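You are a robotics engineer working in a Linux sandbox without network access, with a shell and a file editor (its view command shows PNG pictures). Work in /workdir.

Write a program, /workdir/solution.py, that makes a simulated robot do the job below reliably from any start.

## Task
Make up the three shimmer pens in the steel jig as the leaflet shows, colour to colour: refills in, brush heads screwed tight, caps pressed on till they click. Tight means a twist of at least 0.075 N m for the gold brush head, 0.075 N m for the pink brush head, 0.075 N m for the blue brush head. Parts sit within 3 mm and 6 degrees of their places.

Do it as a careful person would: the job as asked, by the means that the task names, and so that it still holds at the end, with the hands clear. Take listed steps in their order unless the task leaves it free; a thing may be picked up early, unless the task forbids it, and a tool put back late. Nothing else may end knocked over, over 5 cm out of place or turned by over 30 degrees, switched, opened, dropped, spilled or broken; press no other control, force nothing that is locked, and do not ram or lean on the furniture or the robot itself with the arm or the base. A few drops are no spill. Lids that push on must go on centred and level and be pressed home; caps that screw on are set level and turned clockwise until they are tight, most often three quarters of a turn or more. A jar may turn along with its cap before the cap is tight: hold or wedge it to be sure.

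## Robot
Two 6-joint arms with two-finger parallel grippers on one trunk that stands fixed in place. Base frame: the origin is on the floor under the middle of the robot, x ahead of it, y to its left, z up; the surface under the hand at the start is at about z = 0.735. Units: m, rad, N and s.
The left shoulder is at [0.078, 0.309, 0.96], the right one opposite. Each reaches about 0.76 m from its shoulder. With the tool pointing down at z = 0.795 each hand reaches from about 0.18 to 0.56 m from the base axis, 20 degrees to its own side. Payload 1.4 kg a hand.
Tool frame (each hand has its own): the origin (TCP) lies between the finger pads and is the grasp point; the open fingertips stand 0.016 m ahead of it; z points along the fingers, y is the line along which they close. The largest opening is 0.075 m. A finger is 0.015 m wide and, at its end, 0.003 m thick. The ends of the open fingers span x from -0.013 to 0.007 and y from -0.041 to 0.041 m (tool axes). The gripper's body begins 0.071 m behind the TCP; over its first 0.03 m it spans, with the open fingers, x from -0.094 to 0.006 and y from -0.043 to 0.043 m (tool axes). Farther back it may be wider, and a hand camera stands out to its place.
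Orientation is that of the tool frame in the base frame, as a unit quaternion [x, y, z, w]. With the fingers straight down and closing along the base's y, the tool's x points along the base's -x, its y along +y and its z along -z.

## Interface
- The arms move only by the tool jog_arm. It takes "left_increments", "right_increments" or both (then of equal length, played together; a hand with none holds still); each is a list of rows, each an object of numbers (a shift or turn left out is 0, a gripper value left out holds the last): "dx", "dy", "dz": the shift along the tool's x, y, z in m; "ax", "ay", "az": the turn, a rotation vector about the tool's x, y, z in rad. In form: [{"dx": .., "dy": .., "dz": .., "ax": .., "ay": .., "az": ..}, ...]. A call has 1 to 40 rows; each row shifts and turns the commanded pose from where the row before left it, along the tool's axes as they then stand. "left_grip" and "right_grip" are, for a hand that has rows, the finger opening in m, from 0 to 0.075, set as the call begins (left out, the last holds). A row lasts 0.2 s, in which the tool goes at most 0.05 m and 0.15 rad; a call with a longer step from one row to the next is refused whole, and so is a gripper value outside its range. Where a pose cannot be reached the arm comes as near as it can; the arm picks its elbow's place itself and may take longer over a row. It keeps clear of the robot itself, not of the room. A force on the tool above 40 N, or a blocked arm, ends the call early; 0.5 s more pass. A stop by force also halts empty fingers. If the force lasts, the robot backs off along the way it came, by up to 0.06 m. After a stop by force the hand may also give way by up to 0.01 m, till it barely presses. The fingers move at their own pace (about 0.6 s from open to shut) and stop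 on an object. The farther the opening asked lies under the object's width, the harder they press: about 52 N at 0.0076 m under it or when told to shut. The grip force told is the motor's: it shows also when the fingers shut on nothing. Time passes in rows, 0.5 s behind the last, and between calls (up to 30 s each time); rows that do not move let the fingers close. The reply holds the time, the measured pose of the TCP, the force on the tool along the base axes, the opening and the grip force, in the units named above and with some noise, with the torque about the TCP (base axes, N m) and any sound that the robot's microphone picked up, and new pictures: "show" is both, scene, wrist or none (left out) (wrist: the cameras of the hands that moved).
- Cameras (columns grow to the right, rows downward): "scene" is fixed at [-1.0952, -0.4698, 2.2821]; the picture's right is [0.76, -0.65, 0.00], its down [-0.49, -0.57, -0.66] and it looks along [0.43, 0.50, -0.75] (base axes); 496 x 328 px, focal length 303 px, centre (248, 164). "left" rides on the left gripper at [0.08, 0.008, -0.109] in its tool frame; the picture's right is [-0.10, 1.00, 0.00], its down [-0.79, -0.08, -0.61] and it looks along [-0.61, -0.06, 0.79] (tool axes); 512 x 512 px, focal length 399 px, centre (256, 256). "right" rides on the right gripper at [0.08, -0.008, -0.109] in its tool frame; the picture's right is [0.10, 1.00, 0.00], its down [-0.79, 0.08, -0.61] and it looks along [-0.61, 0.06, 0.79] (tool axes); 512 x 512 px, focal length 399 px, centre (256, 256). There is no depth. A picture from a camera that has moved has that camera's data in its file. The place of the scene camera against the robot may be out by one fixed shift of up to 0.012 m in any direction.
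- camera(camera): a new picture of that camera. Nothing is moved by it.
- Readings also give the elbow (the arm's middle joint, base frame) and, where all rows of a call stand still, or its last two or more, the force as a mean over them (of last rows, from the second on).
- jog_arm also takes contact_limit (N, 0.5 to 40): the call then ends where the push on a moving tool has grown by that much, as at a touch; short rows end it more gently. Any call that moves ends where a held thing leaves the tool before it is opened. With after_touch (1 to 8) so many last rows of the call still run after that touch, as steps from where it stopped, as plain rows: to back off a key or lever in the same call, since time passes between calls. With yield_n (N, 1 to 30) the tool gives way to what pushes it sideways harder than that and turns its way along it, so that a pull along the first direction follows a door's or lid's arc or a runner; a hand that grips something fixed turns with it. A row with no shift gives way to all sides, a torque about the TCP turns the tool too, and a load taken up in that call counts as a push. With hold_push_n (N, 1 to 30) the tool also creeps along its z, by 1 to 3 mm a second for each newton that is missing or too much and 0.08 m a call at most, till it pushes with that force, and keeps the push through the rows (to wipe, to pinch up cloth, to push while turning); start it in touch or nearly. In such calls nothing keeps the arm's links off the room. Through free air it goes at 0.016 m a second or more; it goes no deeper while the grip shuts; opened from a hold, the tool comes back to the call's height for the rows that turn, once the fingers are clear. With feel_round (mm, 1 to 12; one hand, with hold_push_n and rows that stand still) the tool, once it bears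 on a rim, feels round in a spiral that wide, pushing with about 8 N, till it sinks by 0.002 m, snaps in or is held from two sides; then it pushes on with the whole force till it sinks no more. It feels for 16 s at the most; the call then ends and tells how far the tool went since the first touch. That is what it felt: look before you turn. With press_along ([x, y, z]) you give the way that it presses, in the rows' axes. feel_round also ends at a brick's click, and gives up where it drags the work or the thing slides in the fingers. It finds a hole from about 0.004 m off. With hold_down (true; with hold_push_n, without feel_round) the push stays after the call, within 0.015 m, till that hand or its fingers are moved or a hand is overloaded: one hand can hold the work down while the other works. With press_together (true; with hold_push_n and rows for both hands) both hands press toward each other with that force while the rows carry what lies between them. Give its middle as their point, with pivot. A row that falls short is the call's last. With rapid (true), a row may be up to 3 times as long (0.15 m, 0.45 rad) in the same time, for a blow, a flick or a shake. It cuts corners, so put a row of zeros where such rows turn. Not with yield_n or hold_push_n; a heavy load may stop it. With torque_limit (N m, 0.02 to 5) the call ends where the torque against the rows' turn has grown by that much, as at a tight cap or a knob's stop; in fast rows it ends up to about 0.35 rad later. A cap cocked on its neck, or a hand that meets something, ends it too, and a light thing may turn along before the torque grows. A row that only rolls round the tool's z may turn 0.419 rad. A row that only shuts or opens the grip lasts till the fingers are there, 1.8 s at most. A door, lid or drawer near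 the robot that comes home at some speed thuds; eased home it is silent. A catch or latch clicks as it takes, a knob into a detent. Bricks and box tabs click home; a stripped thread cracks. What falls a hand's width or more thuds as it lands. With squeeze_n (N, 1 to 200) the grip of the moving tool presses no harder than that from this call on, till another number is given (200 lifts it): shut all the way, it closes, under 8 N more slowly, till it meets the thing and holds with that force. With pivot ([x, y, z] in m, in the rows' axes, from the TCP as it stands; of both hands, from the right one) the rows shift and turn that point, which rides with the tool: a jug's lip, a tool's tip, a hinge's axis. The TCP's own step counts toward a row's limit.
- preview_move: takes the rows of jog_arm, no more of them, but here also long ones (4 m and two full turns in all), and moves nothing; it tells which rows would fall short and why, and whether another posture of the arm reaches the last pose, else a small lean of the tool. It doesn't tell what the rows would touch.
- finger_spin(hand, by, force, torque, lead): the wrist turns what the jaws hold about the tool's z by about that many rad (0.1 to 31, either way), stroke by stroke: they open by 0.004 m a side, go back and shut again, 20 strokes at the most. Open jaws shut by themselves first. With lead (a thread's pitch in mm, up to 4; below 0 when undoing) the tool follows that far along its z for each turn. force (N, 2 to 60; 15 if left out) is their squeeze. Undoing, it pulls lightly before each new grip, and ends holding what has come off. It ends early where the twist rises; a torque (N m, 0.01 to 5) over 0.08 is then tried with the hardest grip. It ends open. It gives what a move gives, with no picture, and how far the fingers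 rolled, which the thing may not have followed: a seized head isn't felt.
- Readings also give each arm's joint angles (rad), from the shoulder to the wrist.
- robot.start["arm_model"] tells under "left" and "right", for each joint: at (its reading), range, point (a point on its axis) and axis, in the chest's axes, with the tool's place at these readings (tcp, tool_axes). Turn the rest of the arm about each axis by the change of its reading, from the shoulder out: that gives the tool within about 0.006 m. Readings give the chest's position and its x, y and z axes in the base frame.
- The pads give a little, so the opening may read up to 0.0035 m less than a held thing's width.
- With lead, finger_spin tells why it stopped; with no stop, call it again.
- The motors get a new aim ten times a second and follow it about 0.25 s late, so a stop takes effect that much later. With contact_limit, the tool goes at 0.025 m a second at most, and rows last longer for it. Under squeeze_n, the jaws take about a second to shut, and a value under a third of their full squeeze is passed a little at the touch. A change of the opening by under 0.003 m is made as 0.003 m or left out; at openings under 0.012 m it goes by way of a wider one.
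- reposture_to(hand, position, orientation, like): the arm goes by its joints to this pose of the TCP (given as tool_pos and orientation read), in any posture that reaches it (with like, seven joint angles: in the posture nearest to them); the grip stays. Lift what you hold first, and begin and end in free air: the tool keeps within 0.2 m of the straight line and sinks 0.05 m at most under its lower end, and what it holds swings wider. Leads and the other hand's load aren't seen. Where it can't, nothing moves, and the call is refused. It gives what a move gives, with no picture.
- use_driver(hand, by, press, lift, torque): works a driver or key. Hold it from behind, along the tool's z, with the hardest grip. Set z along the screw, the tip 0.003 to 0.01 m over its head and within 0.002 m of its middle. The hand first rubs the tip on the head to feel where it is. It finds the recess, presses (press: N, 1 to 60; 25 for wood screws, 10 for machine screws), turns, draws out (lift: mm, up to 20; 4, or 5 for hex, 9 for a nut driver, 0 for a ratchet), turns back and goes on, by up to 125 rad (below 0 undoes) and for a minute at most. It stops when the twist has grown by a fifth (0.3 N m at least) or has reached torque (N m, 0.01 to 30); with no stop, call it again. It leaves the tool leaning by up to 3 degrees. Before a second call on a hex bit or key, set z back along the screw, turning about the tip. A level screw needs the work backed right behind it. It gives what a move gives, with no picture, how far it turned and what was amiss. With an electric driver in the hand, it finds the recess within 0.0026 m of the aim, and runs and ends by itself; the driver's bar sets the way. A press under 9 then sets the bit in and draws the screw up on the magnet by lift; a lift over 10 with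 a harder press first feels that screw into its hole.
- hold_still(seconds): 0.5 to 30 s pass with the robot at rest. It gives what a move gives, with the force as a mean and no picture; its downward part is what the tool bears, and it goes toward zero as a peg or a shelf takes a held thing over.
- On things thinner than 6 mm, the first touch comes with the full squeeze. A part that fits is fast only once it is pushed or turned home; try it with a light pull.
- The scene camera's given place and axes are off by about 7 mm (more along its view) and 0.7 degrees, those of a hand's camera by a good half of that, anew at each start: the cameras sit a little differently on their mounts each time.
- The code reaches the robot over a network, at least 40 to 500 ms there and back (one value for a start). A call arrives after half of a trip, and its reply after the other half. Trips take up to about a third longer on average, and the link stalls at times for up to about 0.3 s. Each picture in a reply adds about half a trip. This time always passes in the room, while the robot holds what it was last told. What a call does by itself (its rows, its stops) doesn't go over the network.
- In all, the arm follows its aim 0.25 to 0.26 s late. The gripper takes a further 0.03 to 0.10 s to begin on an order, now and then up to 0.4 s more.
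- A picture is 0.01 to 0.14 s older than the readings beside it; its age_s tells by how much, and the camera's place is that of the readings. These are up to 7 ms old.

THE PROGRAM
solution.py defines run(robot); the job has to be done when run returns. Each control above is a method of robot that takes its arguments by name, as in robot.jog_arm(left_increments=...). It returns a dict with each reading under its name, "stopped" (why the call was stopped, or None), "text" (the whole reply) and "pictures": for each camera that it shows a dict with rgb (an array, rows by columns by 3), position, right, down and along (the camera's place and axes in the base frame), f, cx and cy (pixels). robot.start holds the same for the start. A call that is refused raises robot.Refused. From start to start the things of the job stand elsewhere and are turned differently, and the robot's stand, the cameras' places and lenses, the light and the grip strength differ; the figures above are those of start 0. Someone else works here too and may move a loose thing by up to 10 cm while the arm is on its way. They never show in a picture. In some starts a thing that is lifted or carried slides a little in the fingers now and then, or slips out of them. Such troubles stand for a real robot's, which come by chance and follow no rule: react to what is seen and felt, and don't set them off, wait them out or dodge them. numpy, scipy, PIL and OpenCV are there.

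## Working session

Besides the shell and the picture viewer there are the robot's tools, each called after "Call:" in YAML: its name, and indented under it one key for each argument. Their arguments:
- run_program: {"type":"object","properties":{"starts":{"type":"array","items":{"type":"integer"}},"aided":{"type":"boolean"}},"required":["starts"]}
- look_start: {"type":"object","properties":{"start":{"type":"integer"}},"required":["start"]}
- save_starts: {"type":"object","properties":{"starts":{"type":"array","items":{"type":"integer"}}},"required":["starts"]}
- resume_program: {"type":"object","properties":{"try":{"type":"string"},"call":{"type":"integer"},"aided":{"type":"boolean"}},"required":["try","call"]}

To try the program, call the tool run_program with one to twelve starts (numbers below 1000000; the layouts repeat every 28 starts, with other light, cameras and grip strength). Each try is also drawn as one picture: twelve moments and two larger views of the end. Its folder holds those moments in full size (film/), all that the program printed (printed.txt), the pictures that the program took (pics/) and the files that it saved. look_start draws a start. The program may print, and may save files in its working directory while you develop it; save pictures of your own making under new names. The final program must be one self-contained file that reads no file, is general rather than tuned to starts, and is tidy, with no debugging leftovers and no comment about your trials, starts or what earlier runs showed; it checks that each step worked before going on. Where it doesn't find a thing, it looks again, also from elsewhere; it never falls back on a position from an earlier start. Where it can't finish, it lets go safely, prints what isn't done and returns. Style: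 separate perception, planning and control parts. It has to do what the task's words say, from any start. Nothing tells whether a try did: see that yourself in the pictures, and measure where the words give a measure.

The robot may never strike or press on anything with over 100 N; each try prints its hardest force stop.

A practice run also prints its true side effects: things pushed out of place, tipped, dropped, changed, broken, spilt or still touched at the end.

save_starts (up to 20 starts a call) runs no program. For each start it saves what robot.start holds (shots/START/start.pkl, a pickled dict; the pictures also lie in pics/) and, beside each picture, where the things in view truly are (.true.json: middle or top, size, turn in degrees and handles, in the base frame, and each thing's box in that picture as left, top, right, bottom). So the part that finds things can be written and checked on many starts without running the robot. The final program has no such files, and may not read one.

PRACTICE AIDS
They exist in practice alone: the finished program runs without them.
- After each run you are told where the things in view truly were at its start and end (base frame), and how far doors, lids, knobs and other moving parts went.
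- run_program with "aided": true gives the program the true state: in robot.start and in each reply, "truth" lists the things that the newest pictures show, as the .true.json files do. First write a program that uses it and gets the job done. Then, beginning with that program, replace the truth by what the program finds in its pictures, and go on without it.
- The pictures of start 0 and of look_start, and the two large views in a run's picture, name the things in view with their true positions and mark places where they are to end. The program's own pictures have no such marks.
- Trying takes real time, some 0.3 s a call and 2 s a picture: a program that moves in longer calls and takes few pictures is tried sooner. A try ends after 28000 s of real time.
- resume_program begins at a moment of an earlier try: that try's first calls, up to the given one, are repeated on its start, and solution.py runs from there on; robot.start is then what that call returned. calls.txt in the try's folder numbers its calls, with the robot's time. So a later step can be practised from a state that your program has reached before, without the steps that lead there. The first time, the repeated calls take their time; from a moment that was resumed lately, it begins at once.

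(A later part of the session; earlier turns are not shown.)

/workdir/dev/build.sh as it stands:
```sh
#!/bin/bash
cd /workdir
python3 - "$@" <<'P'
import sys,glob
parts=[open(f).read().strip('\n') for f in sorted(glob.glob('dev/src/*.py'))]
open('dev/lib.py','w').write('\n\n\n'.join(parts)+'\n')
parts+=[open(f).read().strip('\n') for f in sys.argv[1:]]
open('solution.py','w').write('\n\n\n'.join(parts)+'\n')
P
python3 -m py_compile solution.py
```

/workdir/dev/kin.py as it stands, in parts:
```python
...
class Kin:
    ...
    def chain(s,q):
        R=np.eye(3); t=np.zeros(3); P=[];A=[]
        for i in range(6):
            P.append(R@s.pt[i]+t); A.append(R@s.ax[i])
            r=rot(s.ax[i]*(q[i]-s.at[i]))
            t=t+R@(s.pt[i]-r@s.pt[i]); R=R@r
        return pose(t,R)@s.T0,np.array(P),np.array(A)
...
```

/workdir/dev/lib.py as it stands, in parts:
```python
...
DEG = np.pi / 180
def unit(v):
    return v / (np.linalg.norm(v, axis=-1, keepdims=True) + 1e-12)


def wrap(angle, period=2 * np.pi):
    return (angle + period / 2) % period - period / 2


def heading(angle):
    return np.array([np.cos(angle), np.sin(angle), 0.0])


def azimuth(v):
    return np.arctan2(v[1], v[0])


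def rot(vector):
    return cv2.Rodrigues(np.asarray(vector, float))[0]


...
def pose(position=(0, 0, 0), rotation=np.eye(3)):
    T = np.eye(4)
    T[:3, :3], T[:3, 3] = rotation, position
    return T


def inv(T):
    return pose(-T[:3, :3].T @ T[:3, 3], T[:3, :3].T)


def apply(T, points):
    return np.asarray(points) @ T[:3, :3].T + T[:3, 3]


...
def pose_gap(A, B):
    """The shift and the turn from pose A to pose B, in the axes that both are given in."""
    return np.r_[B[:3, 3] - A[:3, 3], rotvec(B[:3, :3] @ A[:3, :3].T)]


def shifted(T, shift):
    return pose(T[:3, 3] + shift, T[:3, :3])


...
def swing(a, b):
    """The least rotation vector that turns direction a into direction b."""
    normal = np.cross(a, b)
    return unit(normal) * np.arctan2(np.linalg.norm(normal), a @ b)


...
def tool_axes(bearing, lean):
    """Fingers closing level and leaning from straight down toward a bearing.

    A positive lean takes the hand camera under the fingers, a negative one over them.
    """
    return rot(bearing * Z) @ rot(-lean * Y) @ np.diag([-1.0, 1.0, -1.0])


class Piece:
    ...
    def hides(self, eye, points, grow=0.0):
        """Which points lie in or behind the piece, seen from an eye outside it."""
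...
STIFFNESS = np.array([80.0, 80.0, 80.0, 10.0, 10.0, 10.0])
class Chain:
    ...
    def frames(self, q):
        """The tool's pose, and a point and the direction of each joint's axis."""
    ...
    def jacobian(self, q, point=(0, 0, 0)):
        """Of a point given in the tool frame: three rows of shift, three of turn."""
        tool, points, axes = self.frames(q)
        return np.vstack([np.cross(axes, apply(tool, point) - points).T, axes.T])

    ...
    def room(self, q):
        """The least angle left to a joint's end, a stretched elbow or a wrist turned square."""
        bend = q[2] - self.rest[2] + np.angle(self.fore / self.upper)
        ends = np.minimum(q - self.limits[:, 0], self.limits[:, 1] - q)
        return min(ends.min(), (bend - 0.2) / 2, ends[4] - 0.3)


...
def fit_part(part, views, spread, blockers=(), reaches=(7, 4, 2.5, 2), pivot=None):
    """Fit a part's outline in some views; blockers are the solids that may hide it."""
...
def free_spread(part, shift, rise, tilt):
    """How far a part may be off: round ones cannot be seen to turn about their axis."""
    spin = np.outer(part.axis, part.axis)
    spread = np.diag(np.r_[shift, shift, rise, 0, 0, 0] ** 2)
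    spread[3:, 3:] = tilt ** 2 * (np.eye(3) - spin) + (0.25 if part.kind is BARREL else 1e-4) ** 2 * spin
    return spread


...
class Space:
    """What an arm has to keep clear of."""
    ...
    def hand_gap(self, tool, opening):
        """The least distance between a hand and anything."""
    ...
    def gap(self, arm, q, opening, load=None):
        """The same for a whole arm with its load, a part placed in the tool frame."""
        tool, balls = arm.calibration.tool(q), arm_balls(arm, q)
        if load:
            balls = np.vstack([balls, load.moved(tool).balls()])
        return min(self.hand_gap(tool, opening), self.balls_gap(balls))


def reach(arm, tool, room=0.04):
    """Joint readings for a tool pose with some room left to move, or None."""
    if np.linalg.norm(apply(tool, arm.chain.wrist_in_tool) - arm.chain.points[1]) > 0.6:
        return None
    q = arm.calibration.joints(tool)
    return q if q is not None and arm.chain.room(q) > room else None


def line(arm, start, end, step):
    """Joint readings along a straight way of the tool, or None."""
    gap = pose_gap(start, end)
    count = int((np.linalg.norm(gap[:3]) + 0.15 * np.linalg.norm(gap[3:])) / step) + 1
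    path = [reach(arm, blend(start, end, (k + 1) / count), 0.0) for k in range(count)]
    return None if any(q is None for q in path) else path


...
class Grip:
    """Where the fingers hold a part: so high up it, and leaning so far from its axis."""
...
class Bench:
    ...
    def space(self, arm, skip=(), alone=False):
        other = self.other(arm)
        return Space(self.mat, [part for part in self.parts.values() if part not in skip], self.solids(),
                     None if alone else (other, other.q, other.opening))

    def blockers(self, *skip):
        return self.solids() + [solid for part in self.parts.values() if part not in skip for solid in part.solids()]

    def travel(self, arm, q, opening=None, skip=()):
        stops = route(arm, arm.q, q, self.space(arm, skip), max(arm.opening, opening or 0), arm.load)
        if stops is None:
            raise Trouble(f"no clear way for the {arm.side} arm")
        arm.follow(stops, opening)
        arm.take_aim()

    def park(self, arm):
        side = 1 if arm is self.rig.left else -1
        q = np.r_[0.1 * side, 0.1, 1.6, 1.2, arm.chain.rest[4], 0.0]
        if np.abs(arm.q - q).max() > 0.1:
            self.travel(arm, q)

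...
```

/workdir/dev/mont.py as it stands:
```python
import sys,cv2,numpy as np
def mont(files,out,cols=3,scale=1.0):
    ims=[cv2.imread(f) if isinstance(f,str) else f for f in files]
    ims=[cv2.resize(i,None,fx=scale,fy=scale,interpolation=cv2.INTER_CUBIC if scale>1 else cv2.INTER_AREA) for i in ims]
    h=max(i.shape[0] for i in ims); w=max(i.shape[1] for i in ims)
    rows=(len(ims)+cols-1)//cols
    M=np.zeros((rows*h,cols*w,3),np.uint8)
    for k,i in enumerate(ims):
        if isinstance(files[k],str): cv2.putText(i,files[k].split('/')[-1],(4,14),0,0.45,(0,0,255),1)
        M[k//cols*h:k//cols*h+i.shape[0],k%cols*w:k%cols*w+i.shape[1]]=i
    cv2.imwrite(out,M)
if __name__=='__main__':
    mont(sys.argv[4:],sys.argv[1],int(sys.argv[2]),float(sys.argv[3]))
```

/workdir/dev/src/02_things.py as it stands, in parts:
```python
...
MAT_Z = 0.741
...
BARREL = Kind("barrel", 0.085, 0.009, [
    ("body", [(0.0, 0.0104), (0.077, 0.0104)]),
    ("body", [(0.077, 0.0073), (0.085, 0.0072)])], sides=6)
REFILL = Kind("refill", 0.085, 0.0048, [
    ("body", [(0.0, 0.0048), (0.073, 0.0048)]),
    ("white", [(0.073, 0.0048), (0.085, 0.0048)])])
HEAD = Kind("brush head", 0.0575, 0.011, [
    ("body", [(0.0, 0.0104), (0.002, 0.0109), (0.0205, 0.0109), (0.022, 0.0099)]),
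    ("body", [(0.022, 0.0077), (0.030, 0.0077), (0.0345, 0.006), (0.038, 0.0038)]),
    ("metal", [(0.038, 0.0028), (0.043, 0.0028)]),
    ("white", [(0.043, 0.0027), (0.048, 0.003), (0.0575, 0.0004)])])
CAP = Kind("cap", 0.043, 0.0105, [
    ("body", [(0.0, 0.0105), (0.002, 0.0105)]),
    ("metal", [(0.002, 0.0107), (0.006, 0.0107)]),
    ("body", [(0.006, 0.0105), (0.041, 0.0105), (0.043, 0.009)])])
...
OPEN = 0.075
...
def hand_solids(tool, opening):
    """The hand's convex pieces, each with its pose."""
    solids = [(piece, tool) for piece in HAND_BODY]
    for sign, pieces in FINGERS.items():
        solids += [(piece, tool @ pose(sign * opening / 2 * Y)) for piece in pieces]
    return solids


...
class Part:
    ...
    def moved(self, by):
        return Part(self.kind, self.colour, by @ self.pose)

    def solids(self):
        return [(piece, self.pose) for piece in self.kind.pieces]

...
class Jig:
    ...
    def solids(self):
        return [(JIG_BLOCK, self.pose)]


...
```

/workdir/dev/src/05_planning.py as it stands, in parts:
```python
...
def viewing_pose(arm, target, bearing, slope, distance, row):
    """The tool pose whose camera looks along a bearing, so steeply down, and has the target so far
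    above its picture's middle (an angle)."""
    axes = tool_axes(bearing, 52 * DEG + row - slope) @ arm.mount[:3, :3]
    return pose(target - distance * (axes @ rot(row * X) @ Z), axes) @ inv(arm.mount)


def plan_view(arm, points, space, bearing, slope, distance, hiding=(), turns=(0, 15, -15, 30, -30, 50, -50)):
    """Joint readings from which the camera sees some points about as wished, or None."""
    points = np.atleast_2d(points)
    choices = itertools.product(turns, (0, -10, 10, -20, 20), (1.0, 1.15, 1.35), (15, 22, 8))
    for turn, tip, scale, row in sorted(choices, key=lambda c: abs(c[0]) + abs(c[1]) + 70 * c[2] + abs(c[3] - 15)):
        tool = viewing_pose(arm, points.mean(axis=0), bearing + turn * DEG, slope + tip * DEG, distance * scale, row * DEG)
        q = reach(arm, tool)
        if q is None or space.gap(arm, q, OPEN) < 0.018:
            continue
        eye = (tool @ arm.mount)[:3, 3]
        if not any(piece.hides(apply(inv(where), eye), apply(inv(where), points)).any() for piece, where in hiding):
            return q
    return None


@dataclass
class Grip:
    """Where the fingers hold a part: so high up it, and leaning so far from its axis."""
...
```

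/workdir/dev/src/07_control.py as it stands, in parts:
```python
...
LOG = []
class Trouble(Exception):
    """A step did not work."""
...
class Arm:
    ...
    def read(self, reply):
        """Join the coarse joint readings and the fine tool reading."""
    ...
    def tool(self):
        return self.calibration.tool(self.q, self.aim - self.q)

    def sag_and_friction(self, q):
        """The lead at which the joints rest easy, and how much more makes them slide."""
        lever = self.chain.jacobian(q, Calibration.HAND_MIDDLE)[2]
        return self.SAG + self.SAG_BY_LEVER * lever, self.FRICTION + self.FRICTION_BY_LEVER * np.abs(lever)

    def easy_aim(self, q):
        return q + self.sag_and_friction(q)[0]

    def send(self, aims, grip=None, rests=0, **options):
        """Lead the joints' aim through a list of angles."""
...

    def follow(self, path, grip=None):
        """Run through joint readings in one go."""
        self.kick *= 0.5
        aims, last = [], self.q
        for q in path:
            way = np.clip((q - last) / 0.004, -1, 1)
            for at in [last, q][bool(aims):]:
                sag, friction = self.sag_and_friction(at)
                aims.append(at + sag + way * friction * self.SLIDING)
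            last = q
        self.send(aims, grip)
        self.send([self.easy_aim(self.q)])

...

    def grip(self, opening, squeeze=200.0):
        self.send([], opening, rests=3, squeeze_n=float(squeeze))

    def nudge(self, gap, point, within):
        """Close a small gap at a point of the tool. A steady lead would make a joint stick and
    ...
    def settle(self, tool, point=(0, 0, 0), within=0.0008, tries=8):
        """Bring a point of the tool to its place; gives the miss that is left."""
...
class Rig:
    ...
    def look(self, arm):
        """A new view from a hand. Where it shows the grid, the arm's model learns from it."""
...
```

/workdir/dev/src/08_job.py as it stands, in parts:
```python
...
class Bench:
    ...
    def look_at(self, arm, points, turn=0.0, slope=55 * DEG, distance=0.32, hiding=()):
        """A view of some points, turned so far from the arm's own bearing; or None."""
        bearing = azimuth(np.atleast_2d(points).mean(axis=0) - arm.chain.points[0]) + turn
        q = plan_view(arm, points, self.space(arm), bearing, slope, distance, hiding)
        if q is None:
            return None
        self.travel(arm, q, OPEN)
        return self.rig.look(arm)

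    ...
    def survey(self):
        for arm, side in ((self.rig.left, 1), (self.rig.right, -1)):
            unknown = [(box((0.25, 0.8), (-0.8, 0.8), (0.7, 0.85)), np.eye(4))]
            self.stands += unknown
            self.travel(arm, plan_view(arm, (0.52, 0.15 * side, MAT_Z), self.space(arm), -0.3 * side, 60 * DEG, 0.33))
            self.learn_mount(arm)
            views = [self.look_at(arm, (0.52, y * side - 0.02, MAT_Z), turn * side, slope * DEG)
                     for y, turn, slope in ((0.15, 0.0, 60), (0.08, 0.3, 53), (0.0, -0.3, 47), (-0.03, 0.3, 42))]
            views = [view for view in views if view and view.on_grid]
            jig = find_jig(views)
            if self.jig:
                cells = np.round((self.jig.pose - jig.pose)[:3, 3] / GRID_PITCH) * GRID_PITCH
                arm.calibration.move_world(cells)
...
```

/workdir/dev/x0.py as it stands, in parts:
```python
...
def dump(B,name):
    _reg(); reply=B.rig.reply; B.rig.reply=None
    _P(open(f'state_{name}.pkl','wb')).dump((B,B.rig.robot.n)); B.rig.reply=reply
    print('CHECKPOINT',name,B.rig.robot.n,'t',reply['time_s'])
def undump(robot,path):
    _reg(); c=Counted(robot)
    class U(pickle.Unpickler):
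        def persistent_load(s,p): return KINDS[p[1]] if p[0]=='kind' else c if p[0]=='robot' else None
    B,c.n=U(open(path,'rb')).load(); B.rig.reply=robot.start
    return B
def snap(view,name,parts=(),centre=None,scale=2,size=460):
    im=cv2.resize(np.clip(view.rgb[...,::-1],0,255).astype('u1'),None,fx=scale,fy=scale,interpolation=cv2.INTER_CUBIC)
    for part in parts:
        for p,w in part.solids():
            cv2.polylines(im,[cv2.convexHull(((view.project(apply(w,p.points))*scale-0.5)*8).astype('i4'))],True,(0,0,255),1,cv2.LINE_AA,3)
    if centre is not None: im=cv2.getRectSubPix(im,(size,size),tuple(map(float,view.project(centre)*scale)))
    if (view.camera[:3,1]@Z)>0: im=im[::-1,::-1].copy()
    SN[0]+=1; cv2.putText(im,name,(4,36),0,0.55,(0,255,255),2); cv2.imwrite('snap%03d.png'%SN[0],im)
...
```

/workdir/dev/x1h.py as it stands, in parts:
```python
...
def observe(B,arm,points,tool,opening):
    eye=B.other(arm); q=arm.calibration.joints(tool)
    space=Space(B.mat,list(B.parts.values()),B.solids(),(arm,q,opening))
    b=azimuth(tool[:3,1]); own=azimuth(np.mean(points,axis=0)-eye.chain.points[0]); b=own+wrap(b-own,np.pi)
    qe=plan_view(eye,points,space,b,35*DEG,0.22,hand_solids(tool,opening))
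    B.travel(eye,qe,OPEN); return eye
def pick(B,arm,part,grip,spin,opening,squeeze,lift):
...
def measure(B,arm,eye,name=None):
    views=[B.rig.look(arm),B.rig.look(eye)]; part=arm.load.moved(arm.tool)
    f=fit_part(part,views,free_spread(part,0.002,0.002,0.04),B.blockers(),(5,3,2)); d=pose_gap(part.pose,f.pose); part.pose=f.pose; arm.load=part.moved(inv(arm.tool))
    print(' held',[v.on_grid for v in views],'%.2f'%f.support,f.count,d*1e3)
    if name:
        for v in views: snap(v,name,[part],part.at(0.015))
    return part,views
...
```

View /tmp/m.png

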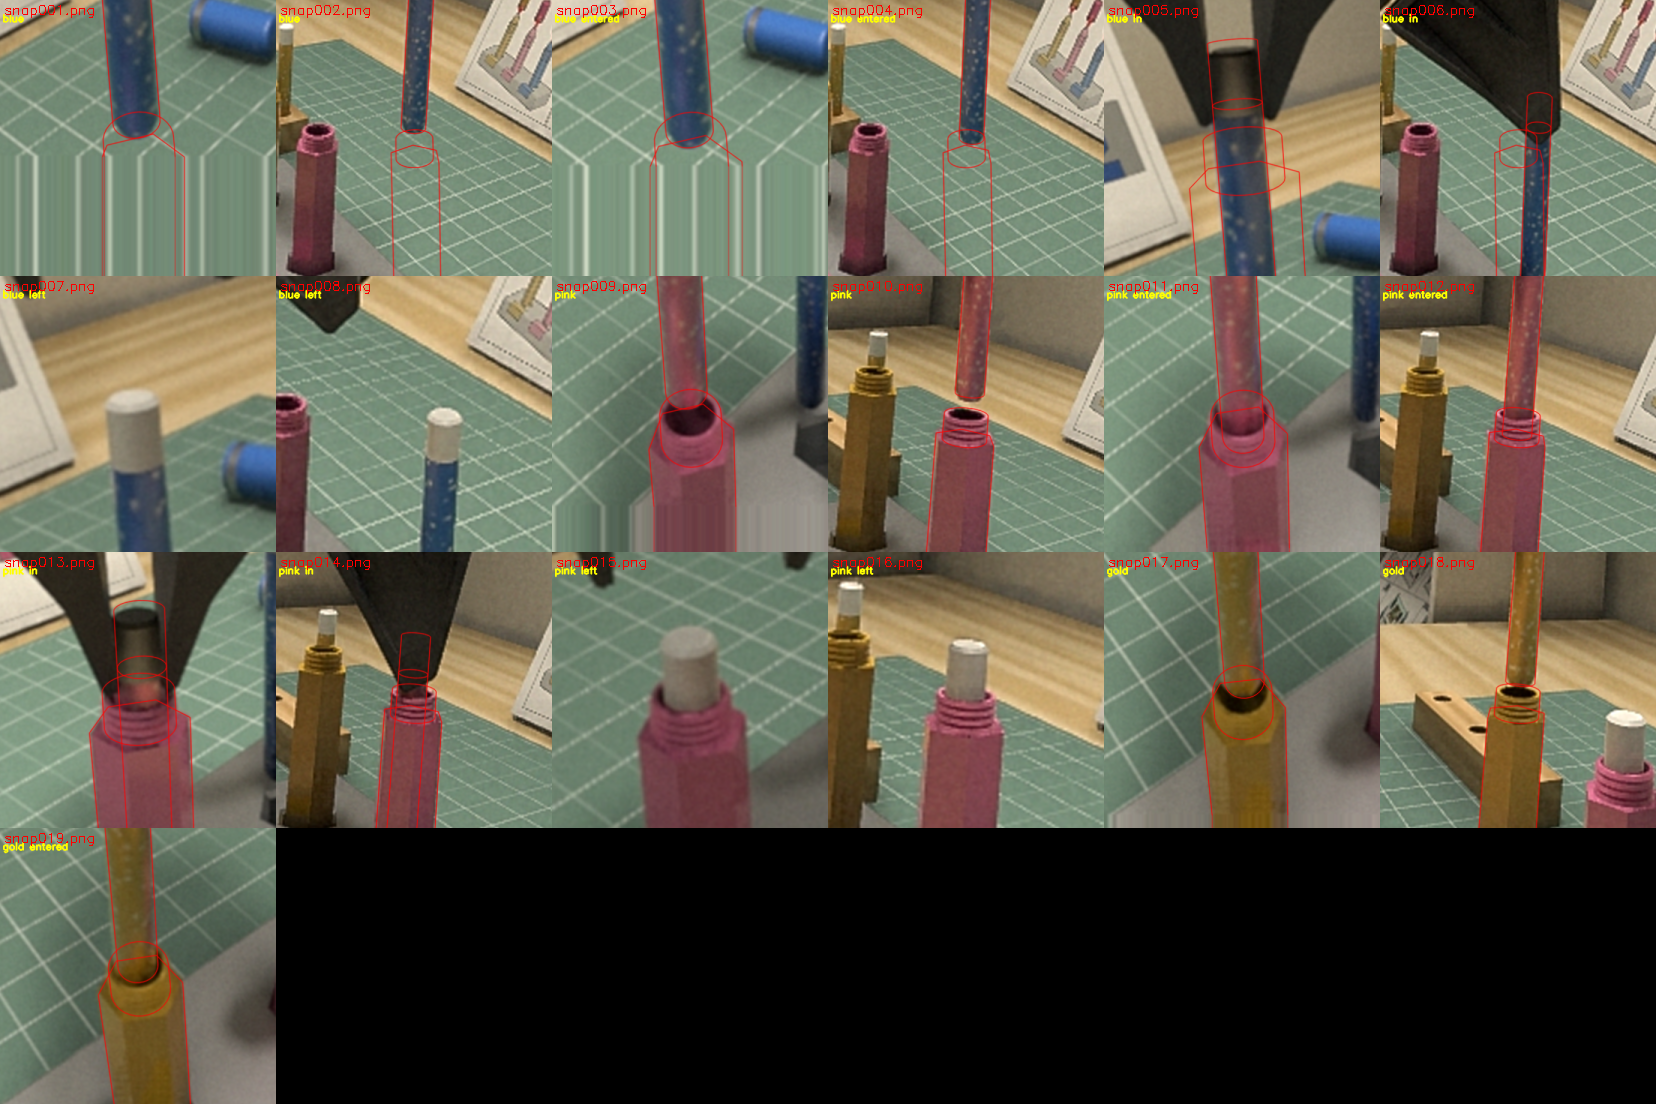

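```bash
cd /workdir && cat >> dev/du.py <<'E'
def load_state(path):
    import lib,types
    m=types.ModuleType('<run_path>'); m.__dict__.update(lib.__dict__); sys.modules['<run_path>']=m
    K={k.name:k for k in (BARREL,REFILL,HEAD,CAP)}
    class U(pickle.Unpickler):
        def persistent_load(s,p): return K[p[1]] if p[0]=='kind' else None
    return U(open(path,'rb')).load()[0]
E
cat > dev/t24.py <<'E'
from du import *
import time
B=load_state('/workdir/runs/021_start3/state_refills.pkl'); arm=B.rig.right
print(arm.chain.limits.T, arm.chain.rest, arm.chain.points, arm.chain.wrist_in_tool, abs(arm.chain.upper),abs(arm.chain.fore)); print(arm.calibration.values*1e3)
for p in B.parts.values(): print(p,p.middle*1e3,p.axis)
base=arm.chain.points[0]
sp=Space(B.mat,[],[])
t=time.time()
print('lying: feasible tool lean (signed; + camera below) by r (rows) and bearing offset')
for r in (0.25,0.3,0.35,0.4,0.45,0.5,0.55,0.6,0.65,0.7):
    row=[]
    for b in (0,30,60,90,110,130):
        ok=[]
        for lean in range(-60,70,5):
            T=pose(np.r_[base[:2]+r*heading(0.1)[:2],MAT_Z+0.011],tool_axes(0.1+b*DEG,lean*DEG))@pose(-0.010*Z)
            q=reach(arm,T,0.04)
            if q is not None and sp.hand_gap(T,0.04)>0.004: ok.append(lean)
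        row.append('%3d..%3d'%(min(ok),max(ok)) if ok else '   --   ')
    print(r,' | '.join(row))
print(time.time()-t)
print('at pen top: lean range by r and bearing offset')
for r in (0.45,0.48,0.51,0.54,0.57,0.6):
    row=[]
    for b in (0,20,40,60,80,100,120,140):
        ok=[]
        for lean in range(-90,95,5):
            T=pose(np.r_[base[:2]+r*heading(0.5)[:2],0.845],tool_axes(0.5+b*DEG,lean*DEG))@pose(-0.008*Z)
            if all(reach(arm,shifted(T,z*Z),0.04) is not None for z in (0,0.035)) and sp.hand_gap(T,0.04)>0.004: ok.append(lean)
        row.append('%3d..%3d'%(min(ok),max(ok)) if ok else '   --   ')
    print(r,' | '.join(row))
E
cd dev && python3 t24.py
```

```text
[[-2.58 -1.54  0.03 -1.54  0.03 -2.06]
 [ 3.02  2.06  3.05  1.54  3.11  2.06]] [-0.52  0.11  1.78  1.27  1.58 -0.52] [[ 0.06 -0.3   0.92]
 [ 0.08 -0.31  0.96]
 [ 0.1  -0.32  1.22]
 [ 0.32 -0.45  1.2 ]
 [ 0.35 -0.47  1.13]
 [ 0.32 -0.45  1.09]] [-0.04  0.   -0.17] 0.2640083709498773 0.2521930012483651
[-12.79   3.66  -0.3    6.18 -22.6    6.14   3.46  23.6    3.97  -0.38  41.73 -28.67   2.5    4.54]
gold brush head [ 539.87 -288.94  751.74] [-0.95 -0.31  0.01]
gold cap [ 502.21 -144.21  751.89] [ 0.84 -0.54 -0.01]
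pink brush head [429.26 -94.86 752.25] [-0.98 -0.21  0.02]
pink cap [ 640.42 -109.2   750.81] [-0.13 -0.99 -0.08]
blue brush head [ 355.4  -248.11  744.57] [ 0.89 -0.45 -0.11]
blue cap [ 630.07 -171.22  752.06] [ 0.8   0.61 -0.01]
blue barrel [490.22 -30.8  791.52] [-0.01 -0.    1.  ]
pink barrel [490.35  30.08 792.6 ] [-0.  0.  1.]
gold barrel [489.54  90.37 791.14] [-0.01  0.01  1.  ]
lying: feasible tool lean (signed; + camera below) by r (rows) and bearing offset
0.25 -35.. 45 | -35.. 45 | -35.. 45 | -40.. 40 | -40.. 20 | -40..-10
0.3 -35.. 45 | -35.. 45 | -35.. 45 | -35.. 45 | -40.. 20 | -40..-15
0.35 -25.. 45 | -30.. 45 | -35.. 45 | -35.. 45 | -35.. 20 | -40..-25
0.4 -15.. 45 | -20.. 45 | -30.. 45 | -35.. 45 | -35.. 25 | -35..-35
0.45  -5.. 45 |  -5.. 45 | -15.. 45 | -35.. 45 | -35.. 25 |    --   
0.5  10.. 45 |  10.. 45 |   5.. 45 | -20.. 40 | -35.. 15 |    --   
0.55  20.. 45 |  20.. 45 |  30.. 45 |    --    | -35..-25 |    --   
0.6  30.. 45 |  35.. 45 |    --    |    --    |    --    |    --   
0.65  45.. 45 |    --    |    --    |    --    |    --    |    --   
0.7    --    |    --    |    --    |    --    |    --    |    --   
2.0749549865722656
at pen top: lean range by r and bearing offset
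0.45   5.. 80 |   5.. 80 |   0.. 85 |  -5.. 65 | -20.. 65 | -70.. 25 | -70..  0 |    --   
0.48  10.. 80 |  10.. 85 |  10.. 85 |  10.. 65 |   0.. 60 | -65.. 10 | -70..  0 |    --   
0.51  15.. 85 |  15.. 85 |  20.. 85 |  20.. 65 |    --    | -50..-25 | -65..  0 |    --   
0.54  25.. 85 |  25.. 85 |  25.. 85 |  35.. 70 |    --    |    --    | -60..-15 |    --   
0.57  30.. 85 |  30.. 85 |  35.. 85 |  50.. 70 |    --    |    --    | -60..-30 |    --   
0.6  35.. 85 |  40.. 85 |  45.. 85 |  65.. 70 |    --    |    --    | -55..-50 |    --   
```

```bash
cd /workdir && python3 - <<'E'
import re
p='dev/src/07_control.py'; s=open(p).read()
old=s[s.index('    def follow(self'):s.index('    def grip(self')]
new='''    def lead_for(self, q, push):
        """The lead that makes the tool exert a (point, wrench) on what it touches."""
        point, wrench = push
        return self.chain.jacobian(q, point).T @ wrench / STIFFNESS

    def follow(self, path, grip=None, push=None):
        """Run through joint readings in one go."""
        self.kick *= 0.5
        aims, last = [], self.q
        for q in path:
            way = np.clip((q - last) / 0.004, -1, 1)
            for at in [last, q][bool(aims):]:
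                sag, friction = self.sag_and_friction(at)
                aims.append(at + sag + way * friction * self.SLIDING + (self.lead_for(at, push) if push else 0))
            last = q
        self.send(aims, grip)
        LOG.append(('lag', self.side, path[-1], self.aim.copy(), self.q.copy(), self.rig.reply[self.side + '_ft_force'], self.rig.reply[self.side + '_ft_torque']))
        self.send([self.easy_aim(self.q)])

    def slide(self, tool, step=0.008, push=None):
        """Take the tool straight to a pose, so far in each row."""
        path = line(self, self.tool, tool, step)
        if path is None:
            raise Trouble(f"the {self.side} arm cannot go straight there")
        self.follow(path, push=push)

'''
open(p,'w').write(s.replace(old,new))
E
cat > dev/x3h.py <<'E'
def lying_spins(part,lean):
    side=unit(np.cross(Z,part.axis)); out=[]
    for sg in (1,-1):
        s=azimuth(part.pose[:3,:3].T@(sg*side))-np.pi/2
        if Grip(0,lean).tool(part.pose,s)[2,2]<-0.3: out.append(s)
    return out
def plan_direct(B,arm,part,target,height,depth,opening,skip):
    best=None; space=B.space(arm,[part]+skip,True)
    def options(grip,P,spins,lift):
        out=[]
        for s in spins:
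            T=grip.tool(P,s); qs=[reach(arm,shifted(T,z*Z),0.05) for z in (0,lift)]
            if any(q is None for q in qs): continue
            g=space.hand_gap(T,opening)
            if g>0.004: out.append((min(g,0.012)*100+min(min(arm.chain.room(q) for q in qs),0.2)*5,s))
        return max(out,default=None)
    for lean in np.arange(-80,81,5)*DEG:
        if abs(lean)<40*DEG: continue
        grip=Grip(height,lean,depth); a=options(grip,part.pose,lying_spins(part,lean),0.03)
        if not a: continue
        b=options(grip,target,np.arange(0,360,5)*DEG,0.035)
        if b and (best is None or a[0]+b[0]-abs(lean)>best[0]): best=(a[0]+b[0]-abs(lean),grip,a[1],b[1])
    return best
def tr(B,name):
    t=B.rig.robot.truth.get(name); return t and {k:v for k,v in t.items() if k not in ('name','box','size')}
def set_on(B,kind,colour,seat,hoverz,height,lower):
    rig=B.rig; arm=rig.right; part=B.parts[kind,colour]; barrel=B.parts[BARREL,colour]
    B.park(rig.left)
    _,grip,s0,s1=plan_direct(B,arm,part,pose(barrel.at(seat)),height,0.010,0.04,[barrel]); print(part,grip,s0/DEG,s1/DEG)
    pick(B,arm,part,grip,s0,0.04,20,0.04)
    for v in [rig.look(arm)]: snap(v,'picked',[arm.load.moved(arm.tool)],arm.tool[:3,3],2)
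    arm.load=Part(kind,colour,arm.load.pose@pose(rotation=rot((s0-s1)*Z))); R=np.eye(3)
    top=barrel.at(hoverz); T=pose(top+0.012*Z)@inv(arm.load.pose)
    B.travel(arm,reach(arm,T)); eye=observe(B,arm,[top-0.03*Z,top+0.01*Z],T,arm.opening)
    def both(name=None):
        part,views=measure(B,arm,eye)
        f=fit_part(barrel,views,free_spread(barrel,0.001,0.001,0.02),B.blockers(barrel)+part.solids(),(4,2.5,2)); barrel.pose=f.pose
        if name:
            for v in views: snap(v,name,[part,barrel],barrel.at(0.09),2.5)
        print('   barrel',f.support,'rel',(part.at(0)-barrel.at(0.085))*1e3,'tilt',swing(barrel.axis,part.axis)/DEG)
        return part
    both('above')
    hover=pose(barrel.at(hoverz)); arm.slide(hover@inv(arm.load.pose),0.003); arm.settle(hover@inv(arm.load.pose),arm.load.pose[:3,3])
    for z in lower:
        for k in range(6):
            part=both(str(z) if k==0 else None); gap=pose_gap(part.pose,pose(barrel.at(hoverz))); gap[5]=0; gap[2]*=0.3
            if np.linalg.norm(gap[:2])<0.0006: break
            arm.nudge(gap,arm.load.pose[:3,3],0.0004)
        hoverz=z; arm.slide(pose(barrel.at(z))@inv(arm.load.pose),0.002); print('  at',z,(arm.load.moved(arm.tool).at(0)-barrel.at(0.085))*1e3,rig.reply['right_ft_force'])
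    part=both('on')
    return arm,eye,part,barrel,both
E
cat > dev/x3.py <<'E'
def run(robot):
    B=undump(robot,'/workdir/runs/021_start3/state_refills.pkl'); rig=B.rig
    arm,eye,part,barrel,both=set_on(B,HEAD,'pink',0.08,0.1,0.012,(0.088,0.08)); print(tr(B,'pink brush head'))
    dump(B,'head_on')
    arm.grip(0.04); arm.load=None; B.parts[HEAD,'pink']=part; arm.slide(arm.tool@pose(-0.035*Z))
    for v in [rig.look(arm),rig.look(eye)]: snap(v,'left',[],barrel.at(0.09),3)
    print(tr(B,'pink brush head'),tr(B,'pink pen barrel'),tr(B,'pink shimmer refill'))
    dump(B,'head_left')
E
dev/build.sh dev/x0.py dev/x1h.py dev/x3h.py dev/x3.py; tail -1 runs/021_start3/calls.txt
```

```text
419 494.5 s camera
```

Call:
resume_program:
  try: "021_start3"
  call: 419
  aided: true

```text
start 3: the program crashed; ended at 532 s after 24 calls; force stops 0; side effects: pen pink head is still touched; picture: runs/022_start3/film.png
truly, at the start (base frame, m): gold pen barrel middle [0.47, 0.25, 0.783], turned -90.0 degrees; pink shimmer refill middle [0.57, 0.305, 0.783], turned -90.0 degrees; blue pen barrel middle [0.47, 0.305, 0.783], turned -90.0 degrees; gold pen cap middle [0.517, -0.144, 0.752], turned -41.0 degrees; blue brush head middle [0.371, -0.249, 0.746], turned -121.0 degrees; blue t-shirt middle [0.391, -0.706, 0.765], its own corners (two of the hem, then the upper outer ends) [[0.359, -0.718, 0.744], [0.385, -0.725, 0.736], [0.449, -0.793, 0.736], [0.364, -0.607, 0.737]], the middle of its top edge [0.435, -0.69, 0.737], 21% lying open
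truly, at the end (base frame, m): gold pen barrel middle [0.505, 0.09, 0.791], turned -90.0 degrees; gold shimmer refill middle [0.506, 0.09, 0.803], turned -110.0 degrees; pink pen barrel middle [0.505, 0.03, 0.791], turned -90.0 degrees; pink shimmer refill middle [0.505, 0.03, 0.803], turned -121.0 degrees; blue pen barrel middle [0.505, -0.031, 0.791], turned -90.0 degrees; blue shimmer refill middle [0.505, -0.03, 0.803], turned -120.0 degrees; gold pen cap middle [0.516, -0.146, 0.751], turned -123.0 degrees; pink brush head middle [0.504, 0.025, 0.885], turned 169.0 degrees; steel pen jig middle [0.505, 0.03, 0.756], turned -90.0 degrees; green project board middle [0.555, 0.03, 0.749], turned -90.0 degrees; shimmer pen leaflet middle [0.834, 0.011, 0.868], turned -90.0 degrees
pink brush head Grip(height=0.012, lean=np.float64(-0.6981317007977318), depth=0.01) -1.5967738383580605 155.0
prefit True 0.40 [-0.28  1.99  0.12 -0.43  2.15  1.74]
settle 0.7 8 width 0.0203 16.9 moved [-0.32 -0.16 -0.43  7.31  5.87 10.26]
Traceback (most recent call last):
  File "solution.py", line 1636, in run
    arm,eye,part,barrel,both=set_on(B,HEAD,'pink',0.08,0.1,0.012,(0.088,0.08)); print(tr(B,'pink brush head'))
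                             ~~~~~~^^^^^^^^^^^^^^^^^^^^^^^^^^^^^^^^^^^^^^^^^^^
  File "solution.py", line 1614, in set_on
    B.travel(arm,reach(arm,T)); eye=observe(B,arm,[top-0.03*Z,top+0.01*Z],T,arm.opening)
                                    ~~~~~~~^^^^^^^^^^^^^^^^^^^^^^^^^^^^^^^^^^^^^^^^^^^^^
  File "solution.py", line 1497, in observe
    B.travel(eye,qe,OPEN); return eye
    ~~~~~~~~^^^^^^^^^^^^^
  File "solution.py", line 1375, in travel
    stops = route(arm, arm.q, q, self.space(arm, skip), max(arm.opening, opening or 0), arm.load)
  File "solution.py", line 1094, in route
    high = np.r_[(start[0] + goal[0]) / 2, 0.1, 1.5, 1.0, arm.chain.rest[4], 0.0]
                             ~~~~^^^
TypeError: 'NoneType' object is not subscriptable
```

```bash
cd /workdir && python3 - <<'E'
p='dev/src/05_planning.py'; s=open(p).read()
old=s[s.index('def plan_view('):s.index('@dataclass\nclass Grip')]
new='''def plan_view(arm, points, space, bearings, slope, distance, hiding=()):
    """Joint readings from which the camera sees some points about as wished, or None.

    'bearings' pairs each way of looking with what it costs, reckoned in degrees off the wish.
    """
    points = np.atleast_2d(points)
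    choices = itertools.product(bearings, (0, -10, 10, -20, 20), (1.0, 1.2, 1.45), (15, 22, 8))
    for (bearing, _), tip, scale, row in sorted(choices, key=lambda c: c[0][1] + abs(c[1]) + 70 * c[2] + abs(c[3] - 15)):
        tool = viewing_pose(arm, points.mean(axis=0), bearing, slope + tip * DEG, distance * scale, row * DEG)
        eye = (tool @ arm.mount)[:3, 3]
        if any(piece.hides(apply(inv(where), eye), apply(inv(where), points)).any() for piece, where in hiding):
            continue
        q = reach(arm, tool)
        if q is not None and space.gap(arm, q, OPEN) > 0.018:
            return q
    return None


def about(bearing):
    return [(bearing + turn * DEG, abs(turn)) for turn in (0, 15, -15, 30, -30, 50, -50)]


def across(bearing):
    """Ways of looking that cross a first one."""
    return [(bearing + turn * DEG, abs(abs(turn) - 90) ** 2 / 60) for turn in range(-150, 151, 12) if abs(turn) >= 30]


'''
open(p,'w').write(s.replace(old,new))
p='dev/src/08_job.py'; s=open(p).read()
s=s.replace("self.space(arm), bearing, slope, distance, hiding)","self.space(arm), about(bearing), slope, distance, hiding)").replace("self.space(arm), -0.3 * side, 60","self.space(arm), about(-0.3 * side), 60")
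open(p,'w').write(s)
p='dev/x1h.py'; s=open(p).read()
s=s.replace("""    b=azimuth(tool[:3,1]); own=azimuth(np.mean(points,axis=0)-eye.chain.points[0]); b=own+wrap(b-own,np.pi)
    qe=plan_view(eye,points,space,b,35*DEG,0.22,hand_solids(tool,opening))
""","""    qe=plan_view(eye,points,space,across(azimuth(tool[:3,1])+np.pi/2),35*DEG,0.22,hand_solids(tool,opening)+[(q,w) for q,w in B.blockers() if np.linalg.norm(w[:2,3]-points[0][:2])>0.02])
""")
open(p,'w').write(s)
E
dev/build.sh dev/x0.py dev/x1h.py dev/x3h.py dev/x3.py
```

```text
(no output)
```

Call:
resume_program:
  try: "021_start3"
  call: 419
  aided: true

```text
start 3: the program crashed; ended at 531 s after 23 calls; force stops 0; side effects: pen pink head is still touched; picture: runs/023_start3/film.png
truly, at the start (base frame, m): gold pen barrel middle [0.47, 0.25, 0.783], turned -90.0 degrees; pink shimmer refill middle [0.57, 0.305, 0.783], turned -90.0 degrees; blue pen barrel middle [0.47, 0.305, 0.783], turned -90.0 degrees; gold pen cap middle [0.517, -0.144, 0.752], turned -41.0 degrees; blue brush head middle [0.371, -0.249, 0.746], turned -121.0 degrees; blue t-shirt middle [0.391, -0.706, 0.765], its own corners (two of the hem, then the upper outer ends) [[0.359, -0.718, 0.744], [0.385, -0.725, 0.736], [0.449, -0.793, 0.736], [0.364, -0.607, 0.737]], the middle of its top edge [0.435, -0.69, 0.737], 21% lying open
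truly, at the end (base frame, m): gold pen barrel middle [0.505, 0.09, 0.791], turned -90.0 degrees; gold shimmer refill middle [0.506, 0.09, 0.803], turned -110.0 degrees; pink pen barrel middle [0.505, 0.03, 0.791], turned -90.0 degrees; pink shimmer refill middle [0.505, 0.03, 0.803], turned -121.0 degrees; blue pen barrel middle [0.505, -0.031, 0.791], turned -90.0 degrees; blue shimmer refill middle [0.505, -0.03, 0.803], turned -120.0 degrees; gold pen cap middle [0.516, -0.146, 0.751], turned -123.0 degrees; pink brush head middle [0.505, 0.024, 0.885], turned 169.0 degrees; pink pen cap middle [0.656, -0.111, 0.752], turned -13.0 degrees; blue pen cap middle [0.647, -0.173, 0.752], turned -52.0 degrees; steel pen jig middle [0.505, 0.03, 0.756], turned -90.0 degrees; green project board middle [0.555, 0.03, 0.749], turned -90.0 degrees; shimmer pen leaflet middle [0.834, 0.011, 0.868], turned -90.0 degrees
pink brush head Grip(height=0.012, lean=np.float64(-0.6981317007977318), depth=0.01) -1.5967738383580605 155.0
prefit True 0.40 [-0.31  1.97  0.08 -0.48  2.51  3.49]
settle 0.6 7 width 0.0203 16.2 moved [ 0.14 -0.03 -0.35  9.18  5.54 12.27]
Traceback (most recent call last):
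  File "solution.py", line 1647, in run
    arm,eye,part,barrel,both=set_on(B,HEAD,'pink',0.08,0.1,0.012,(0.088,0.08)); print(tr(B,'pink brush head'))
                             ~~~~~~^^^^^^^^^^^^^^^^^^^^^^^^^^^^^^^^^^^^^^^^^^^
  File "solution.py", line 1625, in set_on
    B.travel(arm,reach(arm,T)); eye=observe(B,arm,[top-0.03*Z,top+0.01*Z],T,arm.opening)
                                    ~~~~~~~^^^^^^^^^^^^^^^^^^^^^^^^^^^^^^^^^^^^^^^^^^^^^
  File "solution.py", line 1508, in observe
    B.travel(eye,qe,OPEN); return eye
    ~~~~~~~~^^^^^^^^^^^^^
  File "solution.py", line 1387, in travel
    stops = route(arm, arm.q, q, self.space(arm, skip), max(arm.opening, opening or 0), arm.load)
  File "solution.py", line 1094, in route
    high = np.r_[(start[0] + goal[0]) / 2, 0.1, 1.5, 1.0, arm.chain.rest[4], 0.0]
                             ~~~~^^^
TypeError: 'NoneType' object is not subscriptable
```

```bash
cd /workdir && cat > dev/t25.py <<'E'
from du import *
B=load_state('/workdir/runs/021_start3/state_refills.pkl'); arm=B.rig.right; eye=B.rig.left
barrel=B.parts[BARREL,'pink']; top=barrel.at(0.1)
T=Grip(0.012,-40*DEG,0.01).tool(pose(top+0.012*Z),155*DEG); q=reach(arm,T); print(q, arm.chain.frames(q)[1])
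space=Space(B.mat,list(B.parts.values()),B.solids(),(arm,q,0.02)); pts=np.array([top-0.03*Z,top+0.01*Z])
for b in range(-130,60,10):
    row=[]
    for d in (0.22,0.27,0.32):
      for slope in (20,35,50):
        tool=viewing_pose(eye,pts.mean(0),b*DEG,slope*DEG,d,15*DEG); e=(tool@eye.mount)[:3,3]
        hid=any(p.hides(apply(inv(w),e),apply(inv(w),pts)).any() for p,w in hand_solids(T,0.02))
        qe=reach(eye,tool); row.append(('H' if hid else ' ')+('  --' if qe is None else '%4.0f'%(space.gap(eye,qe,OPEN)*1e3)))
    print(b,' '.join(row))
E
cd dev; python3 t25.py; cd ..; python3 dev/mont.py /tmp/m.png 2 1 runs/023_start3/snap001.png runs/023_start3/pics/$(ls runs/023_start3/pics | grep right.png | head -1)
```

```text
[ 0.89  0.96  1.06  0.91  2.2  -1.85] [[ 0.06 -0.3   0.92]
 [ 0.07 -0.28  0.96]
 [ 0.21 -0.12  1.11]
 [ 0.37  0.07  1.06]
 [ 0.4   0.12  0.99]
 [ 0.39  0.08  0.96]]
-130    --    -- H  --    --    -- H  --    --    -- H  --
-120    -- H  -- H  --    -- H  -- H  --    -- H  -- H  --
-110    -- H  -- H  --    -- H  -- H  --    -- H  -- H  --
-100   -33 H -44 H  --     1 H  -- H  --    -- H  -- H  --
-90   -35 H -45 H  --   -19 H -30 H  --    -0 H  -4 H  --
-80   -43 H -46 H -67   -40 H -41 H -44   -20 H -21 H  --
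-70   -52 H -52 H -64   -61 H -61 H -44   -43 H -43 H -40
-60   -63 H -57 H -61   -82 H -66 H -45   -59 H -66 H -37
-50 H -78 H -63 H -72 H -80 H -66 H -46 H -65 H -68 H -54
-40 H -84 H -71 H -72 H -82 H -61 H -47 H -72 H -70 H -45
-30 H -82 H -65 H -71 H -80 H -71 H -73 H -77 H -91 H -45
-20 H-103 H -51 H -57 H -91 H -79 H -77 H -78 H -90 H -51
-10 H -84 H -54 H -58 H -95 H -74 H -83 H -76 H -91 H -64
0 H -84 H -56 H -52 H -99 H -67 H -85 H -83 H -77 H -73
10   -75 H -57 H -55   -99 H -62 H -64  -109 H -75 H -85
20   -65 H -52 H -57   -66 H -42 H -57   -91 H -61 H  --
30   -58 H -46 H  --   -58 H -29 H  --   -67 H -48 H  --
40   -64 H -45 H  --    -- H  -- H  --    -- H  -- H  --
50    -- H  -- H  --    -- H  -- H  --    -- H  -- H  --
```

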